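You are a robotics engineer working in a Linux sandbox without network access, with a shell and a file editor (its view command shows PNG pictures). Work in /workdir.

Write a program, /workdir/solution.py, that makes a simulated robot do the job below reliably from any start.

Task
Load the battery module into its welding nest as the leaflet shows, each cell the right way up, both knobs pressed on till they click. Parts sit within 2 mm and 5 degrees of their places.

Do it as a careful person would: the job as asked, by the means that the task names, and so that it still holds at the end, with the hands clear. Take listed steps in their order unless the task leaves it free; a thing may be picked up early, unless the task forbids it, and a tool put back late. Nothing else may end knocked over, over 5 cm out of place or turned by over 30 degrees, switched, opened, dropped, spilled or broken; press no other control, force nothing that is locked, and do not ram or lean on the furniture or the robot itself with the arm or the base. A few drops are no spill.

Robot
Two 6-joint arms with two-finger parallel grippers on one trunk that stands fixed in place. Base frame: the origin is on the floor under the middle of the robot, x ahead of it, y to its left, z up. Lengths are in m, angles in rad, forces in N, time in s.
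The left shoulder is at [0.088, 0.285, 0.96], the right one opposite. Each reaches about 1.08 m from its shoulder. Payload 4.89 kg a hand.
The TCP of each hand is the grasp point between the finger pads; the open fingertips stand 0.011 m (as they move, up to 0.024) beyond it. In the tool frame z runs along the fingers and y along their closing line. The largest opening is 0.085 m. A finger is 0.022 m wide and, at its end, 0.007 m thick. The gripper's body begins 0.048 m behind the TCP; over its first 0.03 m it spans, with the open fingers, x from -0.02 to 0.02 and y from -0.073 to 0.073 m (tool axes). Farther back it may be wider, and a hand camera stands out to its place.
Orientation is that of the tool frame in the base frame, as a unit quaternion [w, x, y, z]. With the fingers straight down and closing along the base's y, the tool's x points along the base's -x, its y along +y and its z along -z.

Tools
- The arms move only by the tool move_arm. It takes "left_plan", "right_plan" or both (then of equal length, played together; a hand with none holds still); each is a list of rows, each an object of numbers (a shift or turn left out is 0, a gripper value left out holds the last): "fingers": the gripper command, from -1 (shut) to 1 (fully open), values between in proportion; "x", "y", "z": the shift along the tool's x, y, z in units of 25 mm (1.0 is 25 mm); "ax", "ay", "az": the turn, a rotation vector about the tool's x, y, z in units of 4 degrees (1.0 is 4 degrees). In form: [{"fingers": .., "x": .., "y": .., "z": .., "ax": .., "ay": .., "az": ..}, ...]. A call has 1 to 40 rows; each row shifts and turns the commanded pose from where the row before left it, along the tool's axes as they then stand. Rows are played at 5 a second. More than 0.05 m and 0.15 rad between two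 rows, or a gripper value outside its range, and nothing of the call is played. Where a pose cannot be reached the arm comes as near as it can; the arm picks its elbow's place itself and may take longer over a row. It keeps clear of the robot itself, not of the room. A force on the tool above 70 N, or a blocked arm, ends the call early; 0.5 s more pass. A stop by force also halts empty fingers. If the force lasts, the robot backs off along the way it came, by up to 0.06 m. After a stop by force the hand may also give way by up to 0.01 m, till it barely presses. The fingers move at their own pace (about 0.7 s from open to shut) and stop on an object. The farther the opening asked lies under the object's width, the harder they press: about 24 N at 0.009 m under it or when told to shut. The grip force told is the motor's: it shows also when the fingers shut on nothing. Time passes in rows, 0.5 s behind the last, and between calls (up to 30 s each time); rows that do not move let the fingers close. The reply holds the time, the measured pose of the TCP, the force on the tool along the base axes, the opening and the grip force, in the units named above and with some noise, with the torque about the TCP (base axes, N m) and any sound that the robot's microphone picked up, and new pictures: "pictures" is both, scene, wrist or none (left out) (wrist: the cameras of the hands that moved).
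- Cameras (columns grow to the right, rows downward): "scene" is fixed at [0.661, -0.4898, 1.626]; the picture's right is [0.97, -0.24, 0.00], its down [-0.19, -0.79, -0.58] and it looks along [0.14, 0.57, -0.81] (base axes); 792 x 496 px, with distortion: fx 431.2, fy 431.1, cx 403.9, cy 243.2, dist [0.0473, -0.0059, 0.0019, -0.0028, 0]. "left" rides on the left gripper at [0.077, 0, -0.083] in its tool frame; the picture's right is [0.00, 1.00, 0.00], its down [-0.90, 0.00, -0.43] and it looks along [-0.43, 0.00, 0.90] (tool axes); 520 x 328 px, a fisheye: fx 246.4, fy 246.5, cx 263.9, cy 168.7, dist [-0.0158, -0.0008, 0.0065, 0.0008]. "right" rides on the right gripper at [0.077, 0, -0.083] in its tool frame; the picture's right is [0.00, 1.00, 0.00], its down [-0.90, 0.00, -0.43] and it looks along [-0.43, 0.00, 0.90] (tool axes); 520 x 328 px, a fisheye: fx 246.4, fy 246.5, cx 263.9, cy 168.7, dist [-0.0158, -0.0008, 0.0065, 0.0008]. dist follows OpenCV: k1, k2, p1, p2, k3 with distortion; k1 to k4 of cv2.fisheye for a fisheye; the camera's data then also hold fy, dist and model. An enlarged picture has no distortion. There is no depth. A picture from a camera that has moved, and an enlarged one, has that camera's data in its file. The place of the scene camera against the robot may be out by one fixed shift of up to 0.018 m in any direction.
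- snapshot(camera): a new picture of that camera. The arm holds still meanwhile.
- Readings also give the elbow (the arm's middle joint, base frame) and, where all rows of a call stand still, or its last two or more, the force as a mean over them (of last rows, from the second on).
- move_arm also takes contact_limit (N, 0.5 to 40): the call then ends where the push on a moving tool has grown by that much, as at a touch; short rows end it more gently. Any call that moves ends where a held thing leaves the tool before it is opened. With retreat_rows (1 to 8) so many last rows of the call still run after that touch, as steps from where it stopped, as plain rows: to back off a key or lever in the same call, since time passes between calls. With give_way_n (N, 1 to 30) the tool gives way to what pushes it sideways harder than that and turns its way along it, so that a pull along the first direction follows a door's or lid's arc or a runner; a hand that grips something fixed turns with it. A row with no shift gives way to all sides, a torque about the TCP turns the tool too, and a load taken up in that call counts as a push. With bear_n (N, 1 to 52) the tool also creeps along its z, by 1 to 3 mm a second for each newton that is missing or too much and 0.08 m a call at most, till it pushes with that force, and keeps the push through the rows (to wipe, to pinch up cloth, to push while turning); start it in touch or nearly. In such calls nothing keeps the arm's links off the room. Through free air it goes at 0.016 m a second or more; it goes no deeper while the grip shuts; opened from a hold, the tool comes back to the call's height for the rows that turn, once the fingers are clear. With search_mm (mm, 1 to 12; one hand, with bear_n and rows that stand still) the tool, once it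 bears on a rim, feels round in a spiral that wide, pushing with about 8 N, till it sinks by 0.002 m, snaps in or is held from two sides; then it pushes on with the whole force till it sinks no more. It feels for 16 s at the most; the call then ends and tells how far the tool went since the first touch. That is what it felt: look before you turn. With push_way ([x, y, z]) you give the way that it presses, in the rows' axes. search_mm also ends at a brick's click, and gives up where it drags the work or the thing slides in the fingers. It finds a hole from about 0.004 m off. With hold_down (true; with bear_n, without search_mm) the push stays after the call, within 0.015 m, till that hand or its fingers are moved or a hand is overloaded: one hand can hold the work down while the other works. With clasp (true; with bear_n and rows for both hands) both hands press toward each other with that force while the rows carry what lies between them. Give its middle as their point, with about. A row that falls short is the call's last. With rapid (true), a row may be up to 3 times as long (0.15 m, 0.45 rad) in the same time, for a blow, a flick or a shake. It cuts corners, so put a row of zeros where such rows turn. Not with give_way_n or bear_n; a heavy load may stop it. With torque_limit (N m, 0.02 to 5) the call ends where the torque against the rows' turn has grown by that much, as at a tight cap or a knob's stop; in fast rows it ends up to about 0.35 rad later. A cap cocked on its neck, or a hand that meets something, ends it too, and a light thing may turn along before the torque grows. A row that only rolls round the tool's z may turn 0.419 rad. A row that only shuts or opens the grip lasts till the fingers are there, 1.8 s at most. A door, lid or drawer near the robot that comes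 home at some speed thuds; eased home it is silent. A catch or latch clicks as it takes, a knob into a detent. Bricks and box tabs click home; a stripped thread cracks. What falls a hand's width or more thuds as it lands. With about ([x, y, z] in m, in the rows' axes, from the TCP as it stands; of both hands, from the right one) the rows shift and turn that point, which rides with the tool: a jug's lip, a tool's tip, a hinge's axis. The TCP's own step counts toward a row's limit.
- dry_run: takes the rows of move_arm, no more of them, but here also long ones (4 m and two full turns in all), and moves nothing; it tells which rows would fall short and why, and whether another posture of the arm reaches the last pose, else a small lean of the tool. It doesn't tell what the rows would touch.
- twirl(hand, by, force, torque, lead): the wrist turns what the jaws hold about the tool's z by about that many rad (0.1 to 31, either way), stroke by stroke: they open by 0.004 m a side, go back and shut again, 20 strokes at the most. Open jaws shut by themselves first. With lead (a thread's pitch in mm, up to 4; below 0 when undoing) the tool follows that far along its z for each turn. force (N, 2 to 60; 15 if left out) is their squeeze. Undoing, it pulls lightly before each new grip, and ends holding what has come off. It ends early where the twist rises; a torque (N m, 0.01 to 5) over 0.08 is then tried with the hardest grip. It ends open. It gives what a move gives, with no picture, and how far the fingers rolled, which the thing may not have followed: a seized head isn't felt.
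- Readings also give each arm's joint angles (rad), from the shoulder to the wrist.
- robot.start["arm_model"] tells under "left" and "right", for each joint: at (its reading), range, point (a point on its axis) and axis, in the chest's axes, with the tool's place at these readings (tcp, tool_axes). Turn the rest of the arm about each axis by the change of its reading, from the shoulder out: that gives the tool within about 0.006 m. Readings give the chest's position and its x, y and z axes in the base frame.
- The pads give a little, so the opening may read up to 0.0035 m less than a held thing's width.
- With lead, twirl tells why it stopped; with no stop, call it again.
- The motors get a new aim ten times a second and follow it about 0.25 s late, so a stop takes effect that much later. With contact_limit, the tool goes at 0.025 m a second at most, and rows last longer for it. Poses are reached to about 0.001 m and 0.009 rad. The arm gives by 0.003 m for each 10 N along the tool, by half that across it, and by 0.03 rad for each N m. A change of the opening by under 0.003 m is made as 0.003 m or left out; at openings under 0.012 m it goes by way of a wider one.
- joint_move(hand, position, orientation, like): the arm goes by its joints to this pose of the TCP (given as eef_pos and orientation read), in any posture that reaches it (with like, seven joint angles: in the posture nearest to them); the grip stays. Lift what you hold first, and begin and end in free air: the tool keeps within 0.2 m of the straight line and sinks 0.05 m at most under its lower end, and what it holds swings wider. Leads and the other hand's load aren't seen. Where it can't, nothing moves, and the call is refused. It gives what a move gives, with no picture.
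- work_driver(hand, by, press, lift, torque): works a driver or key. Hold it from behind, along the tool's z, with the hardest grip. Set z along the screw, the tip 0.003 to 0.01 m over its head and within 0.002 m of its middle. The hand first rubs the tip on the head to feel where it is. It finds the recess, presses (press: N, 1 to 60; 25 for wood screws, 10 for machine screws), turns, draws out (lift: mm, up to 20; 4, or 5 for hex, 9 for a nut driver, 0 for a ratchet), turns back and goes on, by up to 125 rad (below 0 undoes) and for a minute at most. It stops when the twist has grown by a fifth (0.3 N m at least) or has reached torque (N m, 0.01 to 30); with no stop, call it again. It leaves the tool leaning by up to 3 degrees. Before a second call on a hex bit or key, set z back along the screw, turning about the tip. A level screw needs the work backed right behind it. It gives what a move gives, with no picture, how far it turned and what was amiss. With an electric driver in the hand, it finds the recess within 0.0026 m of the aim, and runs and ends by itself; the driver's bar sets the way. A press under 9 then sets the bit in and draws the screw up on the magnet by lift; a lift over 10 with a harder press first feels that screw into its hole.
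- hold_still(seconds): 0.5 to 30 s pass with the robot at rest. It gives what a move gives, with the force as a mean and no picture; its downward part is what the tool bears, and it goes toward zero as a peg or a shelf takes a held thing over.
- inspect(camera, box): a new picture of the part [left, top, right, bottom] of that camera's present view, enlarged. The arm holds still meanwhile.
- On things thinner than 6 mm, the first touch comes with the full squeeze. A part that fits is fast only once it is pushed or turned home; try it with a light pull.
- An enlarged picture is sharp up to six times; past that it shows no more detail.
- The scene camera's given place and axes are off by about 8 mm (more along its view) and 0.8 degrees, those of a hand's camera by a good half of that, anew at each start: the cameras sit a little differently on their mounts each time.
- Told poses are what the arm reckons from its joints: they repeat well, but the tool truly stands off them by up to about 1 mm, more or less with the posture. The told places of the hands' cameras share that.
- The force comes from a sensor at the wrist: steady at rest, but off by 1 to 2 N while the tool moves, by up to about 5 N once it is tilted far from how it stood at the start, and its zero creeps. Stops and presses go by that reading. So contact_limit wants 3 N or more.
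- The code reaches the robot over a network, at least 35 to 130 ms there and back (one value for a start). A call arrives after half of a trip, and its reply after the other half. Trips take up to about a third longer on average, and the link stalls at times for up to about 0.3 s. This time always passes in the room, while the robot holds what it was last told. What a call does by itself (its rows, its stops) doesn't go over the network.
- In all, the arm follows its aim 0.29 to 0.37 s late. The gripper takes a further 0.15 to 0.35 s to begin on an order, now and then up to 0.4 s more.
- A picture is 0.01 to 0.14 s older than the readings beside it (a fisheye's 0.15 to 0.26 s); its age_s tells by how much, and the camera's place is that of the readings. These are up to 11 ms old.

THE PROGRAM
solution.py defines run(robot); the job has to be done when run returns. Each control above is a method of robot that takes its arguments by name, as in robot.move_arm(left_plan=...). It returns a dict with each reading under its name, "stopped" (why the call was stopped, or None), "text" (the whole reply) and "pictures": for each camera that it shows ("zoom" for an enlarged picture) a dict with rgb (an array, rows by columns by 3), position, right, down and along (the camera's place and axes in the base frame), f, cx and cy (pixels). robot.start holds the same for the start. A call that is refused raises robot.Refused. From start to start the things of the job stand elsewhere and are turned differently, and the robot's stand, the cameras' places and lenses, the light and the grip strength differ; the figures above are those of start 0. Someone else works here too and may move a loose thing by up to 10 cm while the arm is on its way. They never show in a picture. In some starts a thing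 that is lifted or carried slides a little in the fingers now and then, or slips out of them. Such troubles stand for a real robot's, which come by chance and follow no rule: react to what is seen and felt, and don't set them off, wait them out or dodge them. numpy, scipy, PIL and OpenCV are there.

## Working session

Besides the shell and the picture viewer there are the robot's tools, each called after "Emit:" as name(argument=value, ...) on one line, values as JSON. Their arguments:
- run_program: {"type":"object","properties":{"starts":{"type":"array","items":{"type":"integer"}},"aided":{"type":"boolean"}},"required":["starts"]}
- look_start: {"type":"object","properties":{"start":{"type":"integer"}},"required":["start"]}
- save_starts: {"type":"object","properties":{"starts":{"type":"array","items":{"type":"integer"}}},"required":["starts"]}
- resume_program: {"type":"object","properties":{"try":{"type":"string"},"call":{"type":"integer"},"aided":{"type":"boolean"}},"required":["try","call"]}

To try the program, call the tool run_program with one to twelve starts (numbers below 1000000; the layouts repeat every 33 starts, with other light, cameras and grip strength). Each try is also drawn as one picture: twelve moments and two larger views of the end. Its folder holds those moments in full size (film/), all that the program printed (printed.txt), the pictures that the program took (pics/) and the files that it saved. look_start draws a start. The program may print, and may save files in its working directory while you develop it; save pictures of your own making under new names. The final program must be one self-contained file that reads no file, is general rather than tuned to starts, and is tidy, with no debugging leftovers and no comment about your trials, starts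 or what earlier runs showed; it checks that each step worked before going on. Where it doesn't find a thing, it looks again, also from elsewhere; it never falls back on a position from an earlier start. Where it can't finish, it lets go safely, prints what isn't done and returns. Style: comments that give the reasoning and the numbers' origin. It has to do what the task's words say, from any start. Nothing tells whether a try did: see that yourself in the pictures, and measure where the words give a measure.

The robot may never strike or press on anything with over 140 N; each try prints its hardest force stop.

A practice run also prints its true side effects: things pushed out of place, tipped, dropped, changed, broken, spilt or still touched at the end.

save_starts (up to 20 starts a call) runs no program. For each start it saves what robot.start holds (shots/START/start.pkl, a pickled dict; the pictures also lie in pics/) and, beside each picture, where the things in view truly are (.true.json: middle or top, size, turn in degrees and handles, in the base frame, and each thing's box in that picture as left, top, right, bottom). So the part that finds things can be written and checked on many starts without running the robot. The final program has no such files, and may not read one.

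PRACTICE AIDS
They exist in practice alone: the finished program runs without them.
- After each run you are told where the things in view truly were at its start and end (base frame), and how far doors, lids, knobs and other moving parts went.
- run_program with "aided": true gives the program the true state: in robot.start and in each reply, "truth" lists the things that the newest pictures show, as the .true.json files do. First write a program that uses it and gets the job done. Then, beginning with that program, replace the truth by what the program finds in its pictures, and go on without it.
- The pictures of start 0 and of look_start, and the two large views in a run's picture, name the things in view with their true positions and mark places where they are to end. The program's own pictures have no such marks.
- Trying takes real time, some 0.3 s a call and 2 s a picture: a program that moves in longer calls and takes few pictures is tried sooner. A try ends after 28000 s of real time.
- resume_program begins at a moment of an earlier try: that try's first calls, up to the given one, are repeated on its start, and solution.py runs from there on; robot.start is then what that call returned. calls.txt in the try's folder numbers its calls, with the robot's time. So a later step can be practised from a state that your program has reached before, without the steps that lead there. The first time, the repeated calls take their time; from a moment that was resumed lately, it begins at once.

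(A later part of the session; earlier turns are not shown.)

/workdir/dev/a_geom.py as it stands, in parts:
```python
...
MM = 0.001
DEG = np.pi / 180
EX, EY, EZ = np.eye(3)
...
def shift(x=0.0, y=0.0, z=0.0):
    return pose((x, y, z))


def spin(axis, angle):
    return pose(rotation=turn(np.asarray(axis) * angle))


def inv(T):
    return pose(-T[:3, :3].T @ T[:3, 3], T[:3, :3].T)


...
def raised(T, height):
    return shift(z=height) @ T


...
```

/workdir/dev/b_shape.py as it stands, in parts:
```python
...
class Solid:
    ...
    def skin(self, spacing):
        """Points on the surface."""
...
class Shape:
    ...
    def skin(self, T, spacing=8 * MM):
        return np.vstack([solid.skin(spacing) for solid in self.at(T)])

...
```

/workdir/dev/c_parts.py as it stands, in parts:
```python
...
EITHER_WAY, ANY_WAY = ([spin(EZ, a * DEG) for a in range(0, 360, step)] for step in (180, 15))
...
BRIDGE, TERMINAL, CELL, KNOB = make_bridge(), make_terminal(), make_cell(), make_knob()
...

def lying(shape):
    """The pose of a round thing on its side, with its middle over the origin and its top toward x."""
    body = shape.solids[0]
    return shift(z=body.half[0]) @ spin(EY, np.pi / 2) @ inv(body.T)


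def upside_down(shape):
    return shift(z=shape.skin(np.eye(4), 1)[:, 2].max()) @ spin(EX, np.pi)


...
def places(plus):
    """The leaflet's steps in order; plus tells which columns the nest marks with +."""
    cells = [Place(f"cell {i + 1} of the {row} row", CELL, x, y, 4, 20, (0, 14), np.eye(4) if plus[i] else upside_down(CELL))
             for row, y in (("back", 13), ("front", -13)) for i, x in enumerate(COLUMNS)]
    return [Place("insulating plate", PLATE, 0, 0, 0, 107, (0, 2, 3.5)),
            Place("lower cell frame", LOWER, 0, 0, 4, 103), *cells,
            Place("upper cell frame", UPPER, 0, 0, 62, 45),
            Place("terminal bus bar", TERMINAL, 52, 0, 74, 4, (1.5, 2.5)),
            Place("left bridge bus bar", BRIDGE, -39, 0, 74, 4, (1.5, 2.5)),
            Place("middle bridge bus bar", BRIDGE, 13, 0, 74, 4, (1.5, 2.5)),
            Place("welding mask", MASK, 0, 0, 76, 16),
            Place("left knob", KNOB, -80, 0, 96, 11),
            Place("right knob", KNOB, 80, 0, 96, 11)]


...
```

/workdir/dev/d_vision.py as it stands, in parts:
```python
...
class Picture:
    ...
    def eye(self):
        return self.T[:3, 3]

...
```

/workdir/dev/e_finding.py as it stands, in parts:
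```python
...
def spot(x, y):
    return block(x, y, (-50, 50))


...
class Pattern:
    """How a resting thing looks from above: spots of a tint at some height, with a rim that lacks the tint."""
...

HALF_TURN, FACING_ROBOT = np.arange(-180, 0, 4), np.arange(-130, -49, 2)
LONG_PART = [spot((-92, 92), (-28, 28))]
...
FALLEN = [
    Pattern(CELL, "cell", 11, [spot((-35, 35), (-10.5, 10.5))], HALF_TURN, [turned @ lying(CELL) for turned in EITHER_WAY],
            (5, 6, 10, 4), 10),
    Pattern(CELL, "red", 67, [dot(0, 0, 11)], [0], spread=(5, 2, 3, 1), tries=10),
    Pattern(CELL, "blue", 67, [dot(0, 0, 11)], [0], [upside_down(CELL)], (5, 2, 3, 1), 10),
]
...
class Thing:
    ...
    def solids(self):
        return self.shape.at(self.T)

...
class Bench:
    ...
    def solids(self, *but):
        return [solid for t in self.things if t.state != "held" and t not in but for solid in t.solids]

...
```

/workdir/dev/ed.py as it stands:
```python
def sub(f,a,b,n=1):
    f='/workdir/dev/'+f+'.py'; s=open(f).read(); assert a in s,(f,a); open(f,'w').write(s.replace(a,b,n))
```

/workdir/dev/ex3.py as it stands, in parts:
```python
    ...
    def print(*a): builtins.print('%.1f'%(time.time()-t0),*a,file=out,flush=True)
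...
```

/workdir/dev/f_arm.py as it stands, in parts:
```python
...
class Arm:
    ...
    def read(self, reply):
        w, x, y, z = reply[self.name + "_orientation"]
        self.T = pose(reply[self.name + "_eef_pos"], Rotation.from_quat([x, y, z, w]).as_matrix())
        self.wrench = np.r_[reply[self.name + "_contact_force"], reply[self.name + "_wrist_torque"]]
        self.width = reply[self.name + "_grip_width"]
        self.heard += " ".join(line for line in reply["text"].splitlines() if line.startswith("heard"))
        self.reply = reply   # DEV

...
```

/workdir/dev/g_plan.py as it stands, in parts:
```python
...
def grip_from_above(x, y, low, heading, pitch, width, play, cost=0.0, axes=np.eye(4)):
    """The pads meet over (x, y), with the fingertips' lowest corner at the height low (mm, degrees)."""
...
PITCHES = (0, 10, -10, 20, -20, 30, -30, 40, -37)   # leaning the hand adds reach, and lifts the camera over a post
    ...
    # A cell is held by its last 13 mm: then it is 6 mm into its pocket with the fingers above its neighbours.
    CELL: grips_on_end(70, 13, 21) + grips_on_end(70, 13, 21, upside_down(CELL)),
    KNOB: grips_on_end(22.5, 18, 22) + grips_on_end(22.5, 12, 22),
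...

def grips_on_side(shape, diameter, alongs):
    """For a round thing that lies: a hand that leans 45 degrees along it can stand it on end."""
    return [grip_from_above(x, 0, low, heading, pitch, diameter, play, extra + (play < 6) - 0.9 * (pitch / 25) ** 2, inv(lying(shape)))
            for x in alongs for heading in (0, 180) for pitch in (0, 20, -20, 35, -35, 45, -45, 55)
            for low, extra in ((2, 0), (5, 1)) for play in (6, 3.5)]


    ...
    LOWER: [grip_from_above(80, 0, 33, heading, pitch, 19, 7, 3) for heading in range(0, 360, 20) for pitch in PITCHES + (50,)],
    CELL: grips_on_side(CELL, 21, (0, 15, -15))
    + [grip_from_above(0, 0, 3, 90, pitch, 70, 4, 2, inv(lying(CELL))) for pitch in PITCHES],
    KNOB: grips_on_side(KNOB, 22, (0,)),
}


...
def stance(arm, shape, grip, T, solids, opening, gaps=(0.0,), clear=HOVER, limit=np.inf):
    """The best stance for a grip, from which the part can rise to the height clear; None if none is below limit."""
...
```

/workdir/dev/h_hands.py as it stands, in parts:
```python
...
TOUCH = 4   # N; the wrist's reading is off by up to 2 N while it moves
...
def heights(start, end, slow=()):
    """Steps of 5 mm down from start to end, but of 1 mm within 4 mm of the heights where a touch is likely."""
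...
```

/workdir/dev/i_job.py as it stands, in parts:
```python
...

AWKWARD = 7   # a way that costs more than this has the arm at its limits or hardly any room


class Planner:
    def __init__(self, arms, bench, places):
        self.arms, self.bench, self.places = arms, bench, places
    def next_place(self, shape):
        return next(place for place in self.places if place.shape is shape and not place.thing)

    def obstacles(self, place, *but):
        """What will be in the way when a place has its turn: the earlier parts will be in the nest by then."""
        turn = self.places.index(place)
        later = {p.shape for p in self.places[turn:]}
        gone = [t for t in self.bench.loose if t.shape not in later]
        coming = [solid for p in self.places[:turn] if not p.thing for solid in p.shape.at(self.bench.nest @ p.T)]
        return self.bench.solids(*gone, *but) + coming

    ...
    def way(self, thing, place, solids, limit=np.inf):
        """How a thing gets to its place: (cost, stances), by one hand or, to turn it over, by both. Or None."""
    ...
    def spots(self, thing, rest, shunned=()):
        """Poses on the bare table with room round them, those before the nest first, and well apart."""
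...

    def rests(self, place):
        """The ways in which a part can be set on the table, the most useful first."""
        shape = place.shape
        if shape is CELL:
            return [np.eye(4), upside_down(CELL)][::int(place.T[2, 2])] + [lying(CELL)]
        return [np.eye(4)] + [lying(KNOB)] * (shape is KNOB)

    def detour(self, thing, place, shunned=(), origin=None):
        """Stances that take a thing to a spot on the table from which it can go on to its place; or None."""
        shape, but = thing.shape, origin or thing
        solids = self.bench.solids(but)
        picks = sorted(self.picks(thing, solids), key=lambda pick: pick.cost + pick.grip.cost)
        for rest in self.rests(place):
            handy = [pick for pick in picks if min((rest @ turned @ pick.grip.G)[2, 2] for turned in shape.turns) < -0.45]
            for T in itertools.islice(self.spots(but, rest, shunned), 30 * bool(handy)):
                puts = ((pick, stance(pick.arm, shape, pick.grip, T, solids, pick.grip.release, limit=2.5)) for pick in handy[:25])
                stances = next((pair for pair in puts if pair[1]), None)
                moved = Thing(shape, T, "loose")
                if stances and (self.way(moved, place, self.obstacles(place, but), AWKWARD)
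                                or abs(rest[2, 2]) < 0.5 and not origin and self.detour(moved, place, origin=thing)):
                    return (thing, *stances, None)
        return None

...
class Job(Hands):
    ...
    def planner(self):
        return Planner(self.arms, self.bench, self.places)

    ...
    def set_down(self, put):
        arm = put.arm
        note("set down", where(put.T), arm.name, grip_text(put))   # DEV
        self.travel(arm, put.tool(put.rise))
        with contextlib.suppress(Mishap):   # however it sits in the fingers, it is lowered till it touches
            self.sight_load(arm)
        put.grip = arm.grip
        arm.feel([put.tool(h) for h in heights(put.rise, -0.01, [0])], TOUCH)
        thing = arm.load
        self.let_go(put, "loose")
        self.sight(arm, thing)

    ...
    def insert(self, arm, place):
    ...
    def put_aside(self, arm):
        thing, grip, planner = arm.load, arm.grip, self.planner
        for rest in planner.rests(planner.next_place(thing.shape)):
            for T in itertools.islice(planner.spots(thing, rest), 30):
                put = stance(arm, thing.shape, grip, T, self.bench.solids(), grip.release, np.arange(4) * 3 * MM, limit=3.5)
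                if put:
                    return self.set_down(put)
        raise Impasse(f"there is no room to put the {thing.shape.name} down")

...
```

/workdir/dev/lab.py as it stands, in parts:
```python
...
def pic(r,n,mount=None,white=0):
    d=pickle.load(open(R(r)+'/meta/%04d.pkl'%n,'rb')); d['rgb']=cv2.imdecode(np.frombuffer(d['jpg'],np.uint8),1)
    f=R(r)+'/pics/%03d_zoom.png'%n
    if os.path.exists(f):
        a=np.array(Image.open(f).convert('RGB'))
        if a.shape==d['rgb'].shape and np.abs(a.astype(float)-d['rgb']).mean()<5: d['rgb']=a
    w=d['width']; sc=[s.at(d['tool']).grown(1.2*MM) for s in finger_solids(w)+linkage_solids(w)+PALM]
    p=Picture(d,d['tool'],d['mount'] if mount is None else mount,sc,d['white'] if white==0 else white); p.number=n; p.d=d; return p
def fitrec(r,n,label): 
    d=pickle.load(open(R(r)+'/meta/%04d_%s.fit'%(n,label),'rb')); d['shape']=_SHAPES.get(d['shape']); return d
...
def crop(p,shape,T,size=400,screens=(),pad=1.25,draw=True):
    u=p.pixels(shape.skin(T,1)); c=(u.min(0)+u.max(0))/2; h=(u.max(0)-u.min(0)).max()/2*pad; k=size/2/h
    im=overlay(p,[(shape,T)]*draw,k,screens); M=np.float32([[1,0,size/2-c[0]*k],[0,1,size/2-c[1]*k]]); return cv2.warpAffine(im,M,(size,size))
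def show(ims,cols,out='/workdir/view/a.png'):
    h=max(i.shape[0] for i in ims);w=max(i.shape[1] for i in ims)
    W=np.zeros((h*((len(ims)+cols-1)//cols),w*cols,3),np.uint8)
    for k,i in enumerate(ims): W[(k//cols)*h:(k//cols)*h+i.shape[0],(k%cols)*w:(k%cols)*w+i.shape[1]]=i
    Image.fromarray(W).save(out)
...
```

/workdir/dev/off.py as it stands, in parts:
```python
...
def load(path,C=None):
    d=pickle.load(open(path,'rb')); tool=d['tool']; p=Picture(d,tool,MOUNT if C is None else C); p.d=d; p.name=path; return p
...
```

```bash
cd /workdir; cat dev/z_dev.py dev/build.py dev/lab.py dev/x1.py dev/fake.py
```

```text
# ---- development only ----
import pickle, time, base64, os
RESUME = None
STOP_AT = None
_T0 = time.time()
_S = dict(calls=0, t=0.0, pics=0, log=None, start=None)


def note(*a):
    if _S['log'] is None:
        _S['log'] = open('log.txt', 'w')
    print('%4d c%d t%.0f' % (time.time() - _T0, _S['calls'], _S['t']), *a, file=_S['log'], flush=True)


def where(T):
    return '(%.1f %.1f %.1f) yaw %.1f tilt %.1f' % (*(T[:3, 3] / MM), yaw_of(T) / DEG, tilt_of(T) / DEG)


def step_text(s):
    return '[%.1f %.1f %.1f | %.2f %.2f %.2f]' % (*(s[:3] / MM), *(s[3:] / DEG))


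def grip_text(s):
    T = s.tool()
    return 'G(%.0f %.0f %.0f) pitch %.0f heading %.0f open %.0f gap %.1f cost %.2f+%.2f' % (
        *(s.grip.G[:3, 3] / MM), np.arcsin(np.clip(T[2, 0], -1, 1)) / DEG, yaw_of(T) / DEG, s.grip.opening / MM, s.gap / MM, s.grip.cost, s.cost)


class _Watch:
    def __init__(self, robot):
        self._robot, self.start, self.Refused = robot, robot.start, robot.Refused
        if RESUME:
            saved = pickle.loads(base64.b64decode(RESUME))
            self.start = {**robot.start, **saved['start']}
            _S['calls'] = saved['calls']
        _S['start'] = {k: self.start[k] for k in ('arm_model', 'chest position')}
        _S['start']['pictures'] = {h: {k: (np.zeros(v.shape[:2] + (0,)) if k == 'rgb' else v) for k, v in self.start['pictures'][h].items()} for h in ('left', 'right')}

    def __getattr__(self, name):
        def call(**kw):
            reply = getattr(self._robot, name)(**kw)
            _S['calls'] += 1
            _S['t'] = reply.get('t', _S['t'])
            return reply
        return call


def watch(robot):
    return _Watch(robot)


def note_move(arm, rows, limits):
    r, h = arm.reply, arm.name
    known = ('t:', 'left_', 'right_', 'chest', 'left joints', 'right joints')
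    extra = ' / '.join(l for l in r['text'].splitlines() if l.strip() and not l.startswith(known))
    note('  ', h[0], '%dr' % rows, limits or '', '(%.1f %.1f %.1f)' % tuple(arm.T[:3, 3] / MM), 'err', step_text(offset(arm.aim, arm.T)),
         'F', r[h + '_contact_force'], 'M', r[h + '_wrist_torque'], 'w %.1f' % (arm.width / MM), r[h + '_finger_force'], extra[:400], 'STOP' if r['stopped'] else '')


def note_picture(arm, picture, reply):
    d = reply['pictures']['zoom']
    picture.number = _S['calls']
    os.makedirs('meta', exist_ok=True)
    pickle.dump(dict(f=d['f'], cx=d['cx'], cy=d['cy'], tool=picture.tool, mount=picture.mount, white=picture.white, width=arm.width, hand=arm.name,
                     jpg=cv2.imencode('.jpg', np.asarray(d['rgb']), [cv2.IMWRITE_JPEG_QUALITY, 97])[1].tobytes()), open('meta/%04d.pkl' % picture.number, 'wb'))


def note_fit(label, fit, guess):
    sets = getattr(fit, 'sets', [])
    note('fit', label, fit.shape.name, 'score %.2f merit %.2f n %d' % (fit.score, fit.merit, fit.count), 'moved', step_text(offset(guess, fit.T)),
         'err', step_text(np.minimum(fit.error, 1)), where(fit.T), 'pics', [m.picture.number for m in sets])
    os.makedirs('fits', exist_ok=True)
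    for m in sets:
        p = m.picture
        im = np.clip(np.maximum(p.image, 0) ** 0.7 * 200, 0, 255).astype(np.uint8)
        ok = m.found & (np.abs(m.miss(fit.T)) < 0.3 * MM + 0.5 * m.pixel)
        for a, o in zip(p.pixels(apply(fit.T, m.point)), ok):
            cv2.circle(im, tuple(int(round(v * 16)) for v in a), 18, (0, 255, 0) if o else (255, 0, 255), -1, cv2.LINE_AA, 4)
        cv2.putText(im, '%d %s %.2f' % (p.number, label, fit.score), (4, 16), 0, 0.55, (255, 255, 0), 2)
        cv2.imwrite('fits/%04d_%s.jpg' % (p.number, label), im[..., ::-1])
    pickle.dump(dict(shape=fit.shape.name, T=fit.T, guess=guess, pics=[m.picture.number for m in sets]), open('meta/%04d_%s.fit' % (_S['calls'], label), 'wb'))


_SHAPES = {s.name: s for s in (NEST, LEAFLET, TRAY, RAILS, PLATE, LOWER, UPPER, MASK, BRIDGE, TERMINAL, CELL, KNOB)}


def checkpoint(job):
    b = job.bench
    state = dict(calls=_S['calls'], start=_S['start'], front=b.front, things=[(t.shape.name, t.T, t.state, t.certainty) for t in b.things],
                 arms=[dict(mount=a.mount, white=a.white, nest=a.nest, T=a.T) for a in job.arms],
                 plus=[p.T[2, 2] > 0 for p in job.places[2:7]], placed=[b.things.index(p.thing) if p.thing else None for p in job.places])
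    os.makedirs('meta', exist_ok=True)
    pickle.dump(state, open('meta/%04d.state' % _S['calls'], 'wb'))
    todo = [i for i, p in enumerate(job.places) if not p.thing]
    note('=== checkpoint', job.places[todo[0]].name if todo else 'end')
    if STOP_AT is not None and todo and todo[0] >= STOP_AT:
        raise Impasse('dev stop')


def restore(job, state=None):
    if not RESUME and not state:
        return False
    state = state or pickle.loads(base64.b64decode(RESUME))
    job.bench.front = state['front']
    job.bench.things = []
    for name, T, s, c in state['things']:
        job.bench.things.append(Thing(_SHAPES[name], T, s))
        job.bench.things[-1].certainty = c
    for a, d in zip(job.arms, state['arms']):
        a.__dict__.update({k: v for k, v in d.items() if k != 'T' or not RESUME})
    job.places = places(state['plus'])
    for p, i in zip(job.places, state['placed']):
        p.thing = None if i is None else job.bench.things[i]
    return True
import sys, base64, re
names='a_geom b_shape c_parts d_vision e_finding f_arm g_plan h_hands i_job'.split()
args=dict(a.split('=') if '=' in a else (a,1) for a in sys.argv[1:])
s=''.join(open(f'/workdir/dev/{n}.py').read() for n in names)
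if 'final' in args:
    s=''.join(l for l in s.splitlines(True) if not l.rstrip().endswith('# DEV'))
else:
    z=open('/workdir/dev/z_dev.py').read()
    if 'resume' in args: z=z.replace('RESUME = None','RESUME = %r'%base64.b64encode(open(args['resume'],'rb').read()).decode())
    if 'stop' in args: z=z.replace('STOP_AT = None','STOP_AT = '+args['stop'])
    s+=z
    if 'exp' in args: s+=open(args['exp']).read()
compile(s,'solution.py','exec')
open(args.get('out','/workdir/solution.py'),'w').write(s)
print(len(s.splitlines()),'lines')
# offline helpers on run folders
exec(open('/workdir/dev/fake.py').read().split("if __name__")[0])
import glob, re
from PIL import Image
def R(r): return glob.glob('/workdir/runs/%03d_*'%r)[0] if isinstance(r,int) else glob.glob('/workdir/runs/'+r+'*')[0]
def pic(r,n,mount=None,white=0):
    d=pickle.load(open(R(r)+'/meta/%04d.pkl'%n,'rb')); d['rgb']=cv2.imdecode(np.frombuffer(d['jpg'],np.uint8),1)
    f=R(r)+'/pics/%03d_zoom.png'%n
    if os.path.exists(f):
        a=np.array(Image.open(f).convert('RGB'))
        if a.shape==d['rgb'].shape and np.abs(a.astype(float)-d['rgb']).mean()<5: d['rgb']=a
    w=d['width']; sc=[s.at(d['tool']).grown(1.2*MM) for s in finger_solids(w)+linkage_solids(w)+PALM]
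    p=Picture(d,d['tool'],d['mount'] if mount is None else mount,sc,d['white'] if white==0 else white); p.number=n; p.d=d; return p
def fitrec(r,n,label): 
    d=pickle.load(open(R(r)+'/meta/%04d_%s.fit'%(n,label),'rb')); d['shape']=_SHAPES.get(d['shape']); return d
def overlay(p,items,scale=1,screens=(),gamma=0.7):
    im=np.clip(np.maximum(p.image,0)**gamma*200,0,255).astype(np.uint8)
    im=cv2.resize(im,None,fx=scale,fy=scale,interpolation=cv2.INTER_CUBIC) if scale!=1 else im.copy()
    for shape,T in items:
        m=Matches(p,shape,T,0.7*MM,screens)
        if not m.count: continue
        u=p.pixels(apply(T,m.point)); ok=m.found&(np.abs(m.miss(T))<0.3*MM+0.5*m.pixel)
        for a,o in zip(u,ok): cv2.circle(im,tuple(int(round(v*16)) for v in (a+0.5)*scale-0.5),18,(0,255,0) if o else (255,0,255),-1,cv2.LINE_AA,4)
    return im
def crop(p,shape,T,size=400,screens=(),pad=1.25,draw=True):
    u=p.pixels(shape.skin(T,1)); c=(u.min(0)+u.max(0))/2; h=(u.max(0)-u.min(0)).max()/2*pad; k=size/2/h
    im=overlay(p,[(shape,T)]*draw,k,screens); M=np.float32([[1,0,size/2-c[0]*k],[0,1,size/2-c[1]*k]]); return cv2.warpAffine(im,M,(size,size))
def show(ims,cols,out='/workdir/view/a.png'):
    h=max(i.shape[0] for i in ims);w=max(i.shape[1] for i in ims)
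    W=np.zeros((h*((len(ims)+cols-1)//cols),w*cols,3),np.uint8)
    for k,i in enumerate(ims): W[(k//cols)*h:(k//cols)*h+i.shape[0],(k%cols)*w:(k%cols)*w+i.shape[1]]=i
    Image.fromarray(W).save(out)
def surveys(r):
    """lists of picture numbers that precede each take_stock"""
    L=open(R(r)+'/log.txt').read(); ends=sorted({int(c) for c in re.findall(r' c(\d+) t\d+ found',L)})
    ns=sorted(int(os.path.basename(f)[:4]) for f in glob.glob(R(r)+'/meta/*.pkl'))
    return [[n for n in ns if n<=e][-8:] for e in ends]

def _exp(self):
    arm=self.arms[0]; arm.nest=np.array([[-0.014766043413984112, 0.9998909735032144, 7.119472796977456e-05, 0.834892644681417], [-0.9998909754466728, -0.014766040919393366, -3.5438241254851026e-05, -0.040460646422915095], [-3.4383113281108e-05, -7.171024860524245e-05, 0.9999999968377211, 0.7558496139174062], [0.0, 0.0, 0.0, 1.0]]); th=self.bench.of(PLATE)[0]; th.state='held'; arm.load=th; arm.grip=Grip(np.array([[0.9858182891182369, -0.0006398991046321291, 0.1678150510804367, 0.007158797949369411], [-0.0006241335402763607, -0.9999997944697296, -0.0001466895495872157, 5.524622520791667e-06], [0.1678151104558752, 3.987023886306807e-05, -0.9858184858852302, 0.02213606553506442], [0.0, 0.0, 0.0, 1.0]]),0.056,0.006)
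    place=self.places[0]
    def wrench():
        r=arm.robot.move_arm(right_plan=[{}]*3); arm.read(r)
        return np.r_[np.array(r['right_contact_force'])@arm.nest[:3,:3],np.array(r['right_wrist_torque'])@arm.nest[:3,:3]]
    def err(put):
        h=put.height(); P=inv(put.T)@arm.T@inv(put.grip.G); return np.r_[P[:2,3]/MM,yaw_of(P)/DEG,h/MM-107]
    for dx,dy,a in ((0,0,0),(0,0,0.8),(0,0.8,0),(0,-0.8,0),(0,1.6,0),(1,0,0),(-1,0,0),(0,0,-0.6),(0,0,1.5),(0,0.6,0.45),(0,-0.6,0.45),(0,-1.2,0.9)):
        self.sight_load(arm,self.bench.solids())
        put=stance(arm,PLATE,arm.grip,arm.nest@shift(z=0.107),[],0.06,clear=OVER_POSTS); put.T=put.T@shift(z=-0.107); base=Stance(arm,arm.grip,put.T,0,0,put.up,put.rise)
        put.T=put.T@flat(dx*MM,dy*MM,0,a*DEG)
        note('EXP',dx,dy,a,'flip',(inv(arm.nest)@put.T)[0,0]<0)
        for h in (112,110,109): arm.move(straight(arm.T,put.tool(h*MM),0.003))
        w0=wrench(); note('EXP   e',np.round(err(base),2))
        for h in (107,105,103):
            arm.move(straight(arm.T,put.tool(h*MM),0.001)); w=wrench()-w0
            note('EXP   e',np.round(err(base),2),'F',np.round(w[:3],1),'M',np.round(w[3:],2))
        arm.move(straight(arm.T,put.tool(0.115),0.003))
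    raise Impasse('exp')
Job.work=_exp
np.set_printoptions(suppress=True)
# offline: a Job on saved things, with a robot that only integrates rows
import sys, os, pickle, time
os.makedirs('/tmp/off',exist_ok=True); os.chdir('/tmp/off')
for f in 'a_geom b_shape c_parts d_vision e_finding f_arm g_plan h_hands i_job z_dev'.split(): exec(compile(open(f'/workdir/dev/{f}.py').read(),f,'exec'))
np.set_printoptions(precision=2,suppress=True,linewidth=160)
class Fake:
    Refused=RuntimeError
    def __init__(s,n=2): s.start=pickle.load(open(f'/workdir/shots/{n}/start.pkl','rb'))
def job_for(n):
    j=Job(Fake(n)); j.bench.front=0.586
    j.bench.things=[Thing(_SHAPES[a],T,s) for a,T,s in pickle.load(open(f'/workdir/dev/things{n}.pkl','rb'))]
    j.places=places([1,0,1,0,1])
    for a in j.arms: a.T=a.home; a.nest=j.bench.nest
    return j
def job_from(path):
    j=Job(Fake()); restore(j,pickle.load(open(path,'rb')))
    return j
def dry(j,verbose=True):
    out=[]
    for p in j.places:
        for k in range(9):
            if p.thing: break
            t=time.time()
            if not j.bench.of(p.shape,'loose'): out.append(p.name+' MISSING'); p.thing=True; break
            m=next(filter(None,j.planner.moves(p)),None)
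            if not m:
                out.append(p.name+' NO WAY '+where(j.bench.of(p.shape,'loose')[0].T)); th=j.bench.of(p.shape,'loose')[0]; th.T=j.bench.nest@p.T; th.state='placed'; p.thing=th; break
            thing,a,b,pl=m; st=[a,b]
            line=' || '.join(s.arm.name[0]+' '+grip_text(s)[(0 if i==0 or a.arm is not b.arm else grip_text(s).index('head')):] for i,s in enumerate(st))+' %.1fs'%(time.time()-t)
            if not pl: out.append('DETOUR %s at %s: %s -> %s %s'%(thing.shape.name,p.name,where(thing.T),where(b.T),line)); thing.T=b.T; continue
            if verbose or a.cost+b.cost+a.grip.cost>5.5: out.append(p.name[:14].ljust(14)+' '+line)
            if a.arm is not b.arm:
                e=meeting(a.arm,b.arm,p.shape,a.grip,b.grip,j.bench.solids())
                if not e: out.append('   NO MEETING '+p.name)
            thing.T=j.bench.nest@p.T; thing.state='placed'; p.thing=thing
        else: out.append(p.name+' LOOP')
    print('\n'.join(out)); return out
if __name__=='__main__' and sys.argv[0].endswith('fake.py'):
    for n in sys.argv[1:]: print('==',n); t=time.time(); dry(job_for(int(n)) if n.isdigit() else job_from('/workdir/'+n),False); print('%.0fs'%(time.time()-t))
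```

```bash
cd /workdir; for k in terminal bridge knob; do echo $k; cat runs/01[5-9]_*/log.txt runs/02*/log.txt | grep -E "fit (sight|side) $k" | sed -E 's/.*fit (sight|side).*score ([0-9.]+).*/\1\2/' | sed 's/sight//' | sort | tr '\n' ' '; echo; cat runs/01[5-9]_*/log.txt runs/02*/log.txt | grep -E "found $k" | sed -E 's/.*score ([0-9.]+).*/\1/' | sort | tr '\n' ' '; echo; done; cat dev/ed.py dev/stock.py dev/sumlog.py
```

```text
terminal
0.39 0.39 0.44 0.44 0.44 0.44 0.62 0.66 0.71 0.83 0.83 0.83 0.98 0.98 0.98 1.00 1.00 1.00 1.00 1.00 1.00 1.00 1.00 1.00 1.00 1.00 1.00 1.00 1.00 1.00 1.00 1.00 side0.34 side0.80 side0.80 side1.00 side1.00 side1.00 side1.00 
0.62 0.62 0.63 0.64 0.71 0.71 0.73 0.74 0.77 0.77 0.79 0.79 0.79 0.79 0.80 0.80 0.80 0.84 0.85 0.87 0.87 0.88 0.88 0.90 0.90 0.91 0.92 0.92 0.96 0.96 0.98 0.98 0.98 0.98 0.98 0.98 1.00 1.00 1.00 1.00 1.00 1.00 1.00 1.00 1.00 1.00 1.00 1.00 1.00 1.00 1.00 1.00 1.00 1.00 1.00 1.00 1.00 1.00 
bridge
0.60 0.75 0.90 0.93 0.94 0.96 0.96 0.97 0.98 0.98 0.99 0.99 1.00 1.00 1.00 1.00 1.00 1.00 1.00 1.00 1.00 1.00 1.00 1.00 1.00 1.00 1.00 1.00 1.00 1.00 1.00 1.00 1.00 1.00 1.00 1.00 1.00 1.00 1.00 1.00 1.00 1.00 1.00 1.00 1.00 1.00 1.00 1.00 
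0.69 0.76 0.80 0.85 0.86 0.88 0.88 0.89 0.89 0.90 0.91 0.91 0.91 0.91 0.91 0.91 0.91 0.91 0.91 0.91 0.91 0.91 0.92 0.92 0.92 0.92 0.93 0.93 0.94 0.94 0.94 0.94 0.94 0.94 0.94 0.95 0.95 0.95 0.95 0.95 0.95 0.95 0.95 0.97 0.97 0.97 0.97 0.97 0.97 0.97 0.97 0.97 0.97 0.97 0.97 0.97 0.97 0.97 0.97 0.98 0.98 0.98 0.98 0.98 0.99 0.99 0.99 0.99 0.99 0.99 0.99 0.99 0.99 0.99 0.99 0.99 0.99 0.99 0.99 0.99 0.99 0.99 0.99 0.99 1.00 1.00 1.00 1.00 1.00 1.00 1.00 1.00 1.00 1.00 1.00 1.00 1.00 1.00 1.00 1.00 1.00 1.00 1.00 1.00 1.00 1.00 1.00 1.00 1.00 1.00 1.00 1.00 1.00 1.00 1.00 1.00 1.00 1.00 1.00 
knob
0.79 0.79 0.80 0.80 0.81 0.84 0.85 0.86 0.86 0.87 0.88 0.89 0.89 0.89 0.92 0.93 0.93 0.95 0.95 0.96 
0.58 0.60 0.60 0.60 0.61 0.61 0.62 0.62 0.62 0.62 0.62 0.62 0.63 0.63 0.63 0.65 0.65 0.65 0.65 0.65 0.67 0.68 0.68 0.68 0.68 0.68 0.68 0.68 0.68 0.69 0.69 0.69 0.71 0.71 0.71 0.71 0.71 0.71 0.73 0.73 0.73 0.73 0.73 0.73 0.74 0.74 0.74 0.74 0.74 0.74 0.74 0.76 0.76 0.76 0.76 0.76 0.76 0.76 0.76 0.77 0.77 0.77 0.77 0.77 0.77 0.77 0.78 0.78 0.79 0.79 0.79 0.79 0.79 0.79 0.80 0.80 0.80 0.80 0.81 0.81 0.81 0.81 0.81 0.81 0.81 0.82 0.82 0.82 0.82 0.83 0.84 0.84 0.84 0.84 0.84 0.85 0.85 0.85 0.86 0.86 0.87 0.87 0.87 0.87 0.87 0.87 0.87 0.88 0.88 0.88 0.88 0.89 0.89 0.89 0.89 0.89 0.89 0.90 0.90 0.90 0.90 0.91 0.91 0.92 0.93 0.93 0.93 0.93 0.94 0.97 1.00 1.00 1.00 1.00 1.00 1.00 
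def sub(f,a,b,n=1):
    f='/workdir/dev/'+f+'.py'; s=open(f).read(); assert a in s,(f,a); open(f,'w').write(s.replace(a,b,n))
# offline: take_stock on the saved first survey of runs, compared with the truth
exec(open('/workdir/dev/cmp.py').read().split("for r in sorted")[0])
note=lambda *a:None
def compare(j,n):
    worst=(0,''); bad=[]
    for t in truth(n):
        c=[th for th in j.things if th.shape.name==t['name']]
        if not c: bad.append('MISSING '+t['name']); continue
        mid=lambda th:(lambda s:(s.min(0)+s.max(0))/2)(apply(inv(th.T),th.shape.skin(th.T,1)))
        th=min(c,key=lambda th:np.linalg.norm(apply(th.T,mid(th))-t['centre'])); d=np.linalg.norm(apply(th.T,mid(th))-t['centre'])/MM
        worst=max(worst,(d,t['name']))
        per={'upper cell frame':360,'terminal bus bar':360,'bridge bus bar':180,'battery cell':0,'knob':0}.get(t['name'],180)
        if per:
            e=(yaw_of(th.T)/DEG-t['yaw']+per/2)%per-per/2
            if abs(e)>4 and th.certainty>SURE: bad.append('%s yaw %.0f sure %.2f'%(t['name'],e,th.certainty))
    return 'worst %.1f %s'%worst,bad,[p.shape.name for p in PATTERNS if j.missing(p.shape)]
if sys.argv[0].endswith('stock.py'):
  for r in sys.argv[1:]:
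    n=int(r.split('start')[-1]); t=time.time()
    ps=[pic(r,k) for k in surveys(r)[0]]
    b=Bench(); b.take_stock(ps); print(r,*compare(b,n),'%.0fs'%(time.time()-t),flush=True)
    pickle.dump(([(t.shape.name,t.T,t.state,t.certainty) for t in b.things],b.front),open('/workdir/dev/bench/%d.pkl'%n,'wb'))
# short digest of a run's log
import sys,glob,re
sc=lambda t:'%d'%round(100*float(re.search(r'score (\S+)',t).group(1)))
for a in sys.argv[1:]:
  for d in sorted(glob.glob('/workdir/runs/'+a+'*')):
    print('==',d); L=open(d+'/log.txt').read().splitlines(); cur=None; out=[]
    for l in L:
        m=re.match(r'\s*(\d+) c(\d+) t(\d+) (.*)',l)
        if not m: continue
        t=m.group(4)
        if t.startswith('=== checkpoint'): out.append('\nc%s t%s %s:'%(m.group(2),m.group(3),t[15:].replace(' of the','').replace(' row','').replace(' bus bar','')[:16]))
        elif t.startswith('height'): out.append(' h'+t.split()[1])
        elif t.startswith('bar height'): out.append(' b%s/%s'%(t.split()[2],re.findall(r'[-\d.]+',t.split('[')[1])[2]))
        elif t.startswith('knob height'): out.append(' k'+t.split()[2]+('snap' if 'snap' in t else ''))
        elif t.startswith('set down'): out.append(' SETDOWN')
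        elif t.startswith('fit side'): out.append(' side')
        elif t.startswith('fit load'): out.append(' L'+sc(t))
        elif t.startswith('fit sight'): out.append(' S'+sc(t))
        elif t.startswith('fit seated'): out.append(' seat%s(z%s)'%(sc(t),re.search(r'moved \[\S+ \S+ (\S+)',t).group(1)))
        elif t.startswith(('MISHAP','IMPASSE')): out.append(' **'+t+' c'+m.group(2)+'**')
    print(''.join(out))
```

```bash
cd /workdir; export OPENBLAS_NUM_THREADS=1; cat > /tmp/q1.py <<'E'
exec(open('/workdir/dev/lab.py').read())
r='022_start70'
ims=[]
for n in (391,411):
    p=pic(r,n); f=fitrec(r,n,'sight'); ims.append(crop(p,f['shape'],f['T'],400,draw=False,pad=1.5))
for f in sorted(glob.glob('/workdir/runs/022_start7[134]/meta/*_sight.fit')):
    d=pickle.load(open(f,'rb'))
    if d['shape']=='knob':
        p=pic(f.split('/')[3],d['pics'][0]); ims.append(crop(p,KNOB,d['T'],400,draw=False,pad=1.4))
show(ims[:8],4)
E
python3 /tmp/q1.py
```

```text
Traceback (most recent call last):
  File "/tmp/q1.py", line 5, in <module>
    p=pic(r,n); f=fitrec(r,n,'sight'); ims.append(crop(p,f['shape'],f['T'],400,draw=False,pad=1.5))
                  ~~~~~~^^^^^^^^^^^^^
  File "<string>", line 15, in fitrec
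FileNotFoundError: [Errno 2] No such file or directory: '/workdir/runs/022_start70/meta/0391_sight.fit'
```

View /workdir/view/a.png

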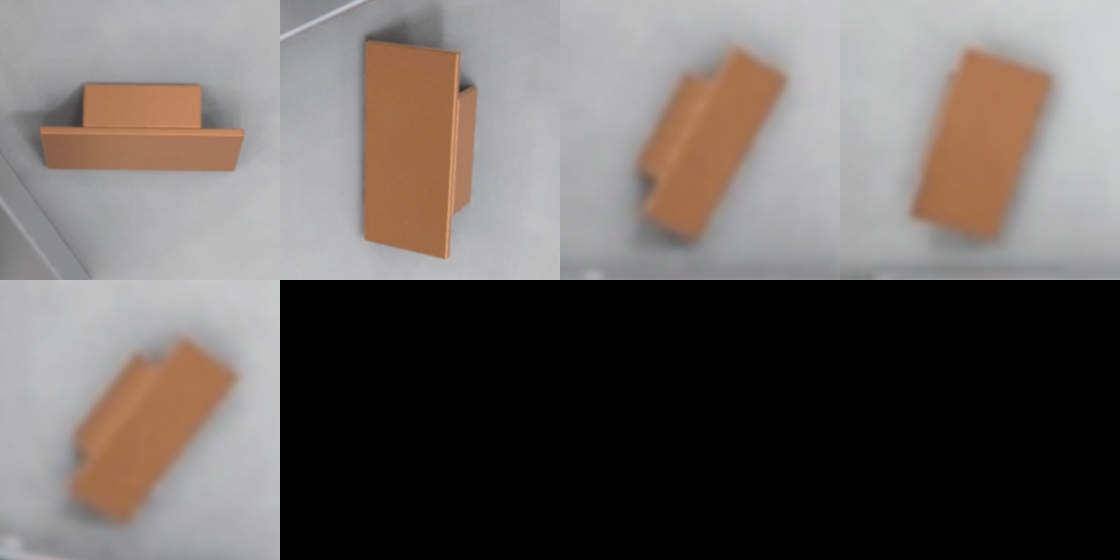

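```bash
cd /workdir; cp -r dev /tmp/dev_backup_1730; cat > /tmp/e1.py <<'E'
import sys; sys.path.insert(0,'/workdir/dev')
from ed import sub
sub('c_parts','''def lying(shape):
    """The pose of a round thing on its side, with its middle over the origin and its top toward x."""
    body = shape.solids[0]
    return shift(z=body.half[0]) @ spin(EY, np.pi / 2) @ inv(body.T)


def upside_down(shape):
    return shift(z=shape.skin(np.eye(4), 1)[:, 2].max()) @ spin(EX, np.pi)
''','''def tipped(shape, degrees):
    """The pose of a thing that is tipped about its y: it touches the ground, with its middle over the origin."""
    T = spin(EY, degrees * DEG) @ inv(shape.solids[0].T)
    return raised(T, -shape.skin(T, 1)[:, 2].min())


# The tilts at which the small things can come to rest after a fall: upright, on a side or the tab, or on their backs.
RESTS = {CELL: (0, 90, 180), KNOB: (0, 90, 180), TERMINAL: (0, 90, -152), BRIDGE: (0, 153, 180)}
''')
sub('c_parts','np.eye(4) if plus[i] else upside_down(CELL))','tipped(CELL, 0 if plus[i] else 180))')
sub('e_finding','''[turned @ lying(CELL) for turned in EITHER_WAY],
            (5, 6, 10, 4), 10),''','''either_way(CELL, 90), (5, 6, 10, 4), 10),''')
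sub('e_finding','[upside_down(CELL)], (5, 2, 3, 1), 10),','''[tipped(CELL, 180)], (5, 2, 3, 1), 10),
    Pattern(BRIDGE, "warm", 11, [spot((-23, 23), (-24, 24))], np.arange(0, 90, 6),
            [tipped(BRIDGE, 180), *either_way(BRIDGE, 153), *(spin(EZ, np.pi / 2) @ T for T in either_way(BRIDGE, 153))], (4, 2, 4, 5)),
    Pattern(TERMINAL, "warm", 7, [spot((-10, 10), (-24, 24))], np.arange(0, 180, 6),
            either_way(TERMINAL, -152) + either_way(TERMINAL, 90), (5, 2, 4, 5)),
    Pattern(KNOB, "black", 11, [spot((-11, 11), (-11, 11))], np.arange(0, 90, 10),
            [spin(EZ, a * DEG) @ tipped(KNOB, 90) for a in range(0, 360, 45)], (4, 2, 3, 12)),''')
sub('e_finding','''HALF_TURN, FACING_ROBOT =''','''def either_way(shape, tilt):
    return [turned @ tipped(shape, tilt) for turned in EITHER_WAY]


HALF_TURN, FACING_ROBOT =''')
sub('g_plan','upside_down(CELL))','tipped(CELL, 180))')
sub('g_plan','''def grips_on_side(shape, diameter, alongs):
    """For a round thing that lies: a hand that leans 45 degrees along it can stand it on end."""
    return [grip_from_above(x, 0, low, heading, pitch, diameter, play, extra + (play < 6) - 0.9 * (pitch / 25) ** 2, inv(lying(shape)))
            for x in alongs for heading in (0, 180) for pitch in (0, 20, -20, 35, -35, 45, -45, 55)
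            for low, extra in ((2, 0), (5, 1)) for play in (6, 3.5)]
''','''def grips_to_roll(shape, tilts, width, alongs=(0,)):
    """For a thing that lies tipped: a hand that leans one way to take it and the other way to leave it rolls it by up to 105 degrees."""
    return [grip_from_above(x, 0, low, heading, pitch, width, play, extra + (play < 6) - 0.9 * (pitch / 25) ** 2, inv(tipped(shape, tilt)))
            for tilt in tilts for x in alongs for heading in (0, 180) for pitch in (0, 20, -20, 35, -35, 45, -45, 53, 60)
            for low, extra in ((2, 0), (5, 1)) for play in (6, 3.5)]
''')
sub('g_plan','''    CELL: grips_on_side(CELL, 21, (0, 15, -15))
    + [grip_from_above(0, 0, 3, 90, pitch, 70, 4, 2, inv(lying(CELL))) for pitch in PITCHES],
    KNOB: grips_on_side(KNOB, 22, (0,)),
}
''','''    CELL: grips_to_roll(CELL, [90], 21, (0, 15, -15))
    + [grip_from_above(0, 0, 3, 90, pitch, 70, 4, 2, inv(tipped(CELL, 90))) for pitch in PITCHES],
    **{shape: grips_to_roll(shape, RESTS[shape][1:], width) for shape, width in ((KNOB, 22), (BRIDGE, 48), (TERMINAL, 48))},
}
''')
sub('i_job','''    def rests(self, place):
        """The ways in which a part can be set on the table, the most useful first."""
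        shape = place.shape
        if shape is CELL:
            return [np.eye(4), upside_down(CELL)][::int(place.T[2, 2])] + [lying(CELL)]
        return [np.eye(4)] + [lying(KNOB)] * (shape is KNOB)
''','''    def tilts(self, place):
        """The tilts at which a part can be set down: those from which it can go to its place, and those halfway there."""
        ready, halfway = SET_DOWN.get(place.shape, ((0,), ()))
        return ready[::1 if place.T[2, 2] > 0 else -1], halfway
''')
sub('i_job','''        for rest in self.rests(place):
            handy''','''        ready, halfway = self.tilts(place)
        for tilt in ready + (() if origin else halfway):
            rest = tipped(shape, tilt)
            handy''')
sub('i_job','''pick.grip.release, limit=2.5)) for pick in handy[:25])''','''pick.grip.release, DROPS, limit=2.5)) for pick in handy[:25])''')
sub('i_job','''                moved = Thing(shape, T, "loose")
                if stances and (self.way(moved, place, self.obstacles(place, but), AWKWARD)
                                or abs(rest[2, 2]) < 0.5 and not origin and self.detour(moved, place, origin=thing)):''','''                moved = Thing(shape, T if tilt in RESTS.get(shape, [0]) else T @ inv(rest), "loose")
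                if stances and (self.way(moved, place, self.obstacles(place, but), AWKWARD) if tilt in ready
                                else self.detour(moved, place, origin=thing)):''')
sub('i_job','''has the arm at its limits or hardly any room
''','''has the arm at its limits or hardly any room
# A bar that is let go at a tilt topples upright: from its centre of mass, a bridge up to 82 degrees, the terminal from -79 to 74.
SET_DOWN = {CELL: ((0, 180), (90,)), KNOB: ((0,), (90,)), BRIDGE: ((0, 55, 68, 76), (180,)), TERMINAL: ((0, 30, -55, -67), (90, -152))}
DROPS = np.arange(4) * 3 * MM   # where the fingertips meet the table first, a thing is let go that high
''')
sub('i_job','''        for rest in planner.rests(planner.next_place(thing.shape)):
            for T in itertools.islice(planner.spots(thing, rest), 30):
                put = stance(arm, thing.shape, grip, T, self.bench.solids(), grip.release, np.arange(4) * 3 * MM, limit=3.5)''','''        for tilt in itertools.chain(*planner.tilts(planner.next_place(thing.shape))):
            for T in itertools.islice(planner.spots(thing, tipped(thing.shape, tilt)), 30):
                put = stance(arm, thing.shape, grip, T, self.bench.solids(), grip.release, DROPS, limit=3.5)''')
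sub('i_job','heights(put.rise, -0.01, [0])], TOUCH)','heights(put.rise, -0.01, [put.gap])], TOUCH)')
E
python3 /tmp/e1.py; grep -n "lying\|upside_down" dev/[a-i]_*.py dev/mc.py; cat dev/mc.py
export OPENBLAS_NUM_THREADS=1; cat > /tmp/q2.py <<'E'
exec(open('/workdir/dev/lab.py').read())
note=lambda *a:None
for s in RESTS:
  for t in RESTS[s]: 
    k=s.skin(tipped(s,t),1); print(s.name,t,np.round(k.min(0)/MM,1),np.round(k.max(0)/MM,1), np.sort(np.round(k[:,2]/MM,1))[:6])
E
python3 /tmp/q2.py
```

```text
# offline Monte Carlo: a thing is moved by up to 10 cm at its turn; is there a way?
exec(open('/workdir/dev/lab.py').read())
note=lambda *a:None
def job_n(n):
    j=Job(Fake()); things,j.bench.front=pickle.load(open('/workdir/dev/bench/%d.pkl'%n,'rb'))
    j.bench.things=[Thing(_SHAPES[a],T,s) for a,T,s,c in things]; j.places=places([1,0,1,0,1])
    for a in j.arms: a.T=a.home; a.nest=j.bench.nest
    return j
def mc(n,rng,k=3):
    j=job_n(n); res=[]
    for p in j.places:
        for _ in range(9):
            if p.thing: break
            m=next(filter(None,j.planner.moves(p)),None)
            if not m: print(n,'NO WAY',p.name); return res
            thing,a,b,pl=m; T0=thing.T
            for _ in range(k if thing.shape is not CELL else 1):
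                for _ in range(50):
                    r,an=rng.uniform(.04,.1),rng.uniform(0,2*np.pi)
                    T=flat(T0[0,3]+r*np.cos(an),T0[1,3]+r*np.sin(an),TABLE,yaw_of(T0)+rng.uniform(-.5,.5)); pts=thing.shape.skin(T,.005)
                    if pts[:,0].min()>j.bench.front+.01 and distance(pts,j.bench.solids(thing)).min()>.012: break
                else: continue
                thing.T=T; t=time.time(); keep=[x.safe for x in j.bench.things]
                others=[x for x in j.bench.of(thing.shape,'loose') if x is not thing]
                last=[q for q in j.places if q.shape is thing.shape and not q.thing][0]
                ok=bool(j.planner.direct([thing],last) or j.planner.detour(thing,last))
                if not ok and any(j.planner.picks(thing,j.bench.solids(*j.bench.loose))): ok='neighbours'
                res.append(ok)
                if ok is not True: print(n,ok,thing.shape.name,'at',p.name,where(T),'nest',where(inv(j.bench.nest)@T),'%.0fs'%(time.time()-t),flush=True)
                thing.T=T0
            if not pl: thing.T=b.T; continue
            thing.T=j.bench.nest@p.T; thing.state='placed'; p.thing=thing
    return res
if sys.argv[0].endswith('mc.py'):
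    res=[]
    for n in map(int,sys.argv[1:]): res+=mc(n,np.random.default_rng(n))
    print(len(res),res.count(False),res.count('neighbours'))
battery cell 0 [-10.5 -10.5   0. ] [10.5 10.5 70. ] [0. 0. 0. 0. 0. 0.]
battery cell 90 [-35.  -10.5   0. ] [35.  10.5 21. ] [0.  0.  3.1 3.1 3.1 3.1]
battery cell 180 [-10.5 -10.5   0. ] [10.5 10.5 70. ] [0. 0. 0. 0. 0. 0.]
knob 0 [-11. -11.   0.] [11.  11.  22.5] [0. 0. 0. 0. 0. 0.]
knob 90 [-10. -11.   0.] [12.5 11.  22. ] [0.  0.  2.5 2.5 3.2 3.2]
knob 180 [-11. -11.   0.] [11.  11.  22.5] [0. 0. 0. 0. 0. 0.]
terminal bus bar 0 [-11. -24.   0.] [11.2 24.  13. ] [0. 0. 0. 0. 0. 0.]
terminal bus bar 90 [ -1. -24.  -0.] [12.  24.  22.2] [ 0.  -0.   0.  -0.   0.2  0.2]
terminal bus bar -152 [-15.5 -24.    0. ] [10.2 24.  12.4] [0.  0.  0.2 0.2 0.9 0.9]
bridge bus bar 0 [-24. -24.   0.] [24. 24. 12.] [0. 0. 0. 0. 0. 0.]
bridge bus bar 153 [-21.8 -24.    0. ] [21.8 24.  23.6] [0.  0.  0.2 0.2 1.8 1.8]
bridge bus bar 180 [-24. -24.  -0.] [24. 24. 12.] [ 0.  0. -0. -0. 10. 10.]
```

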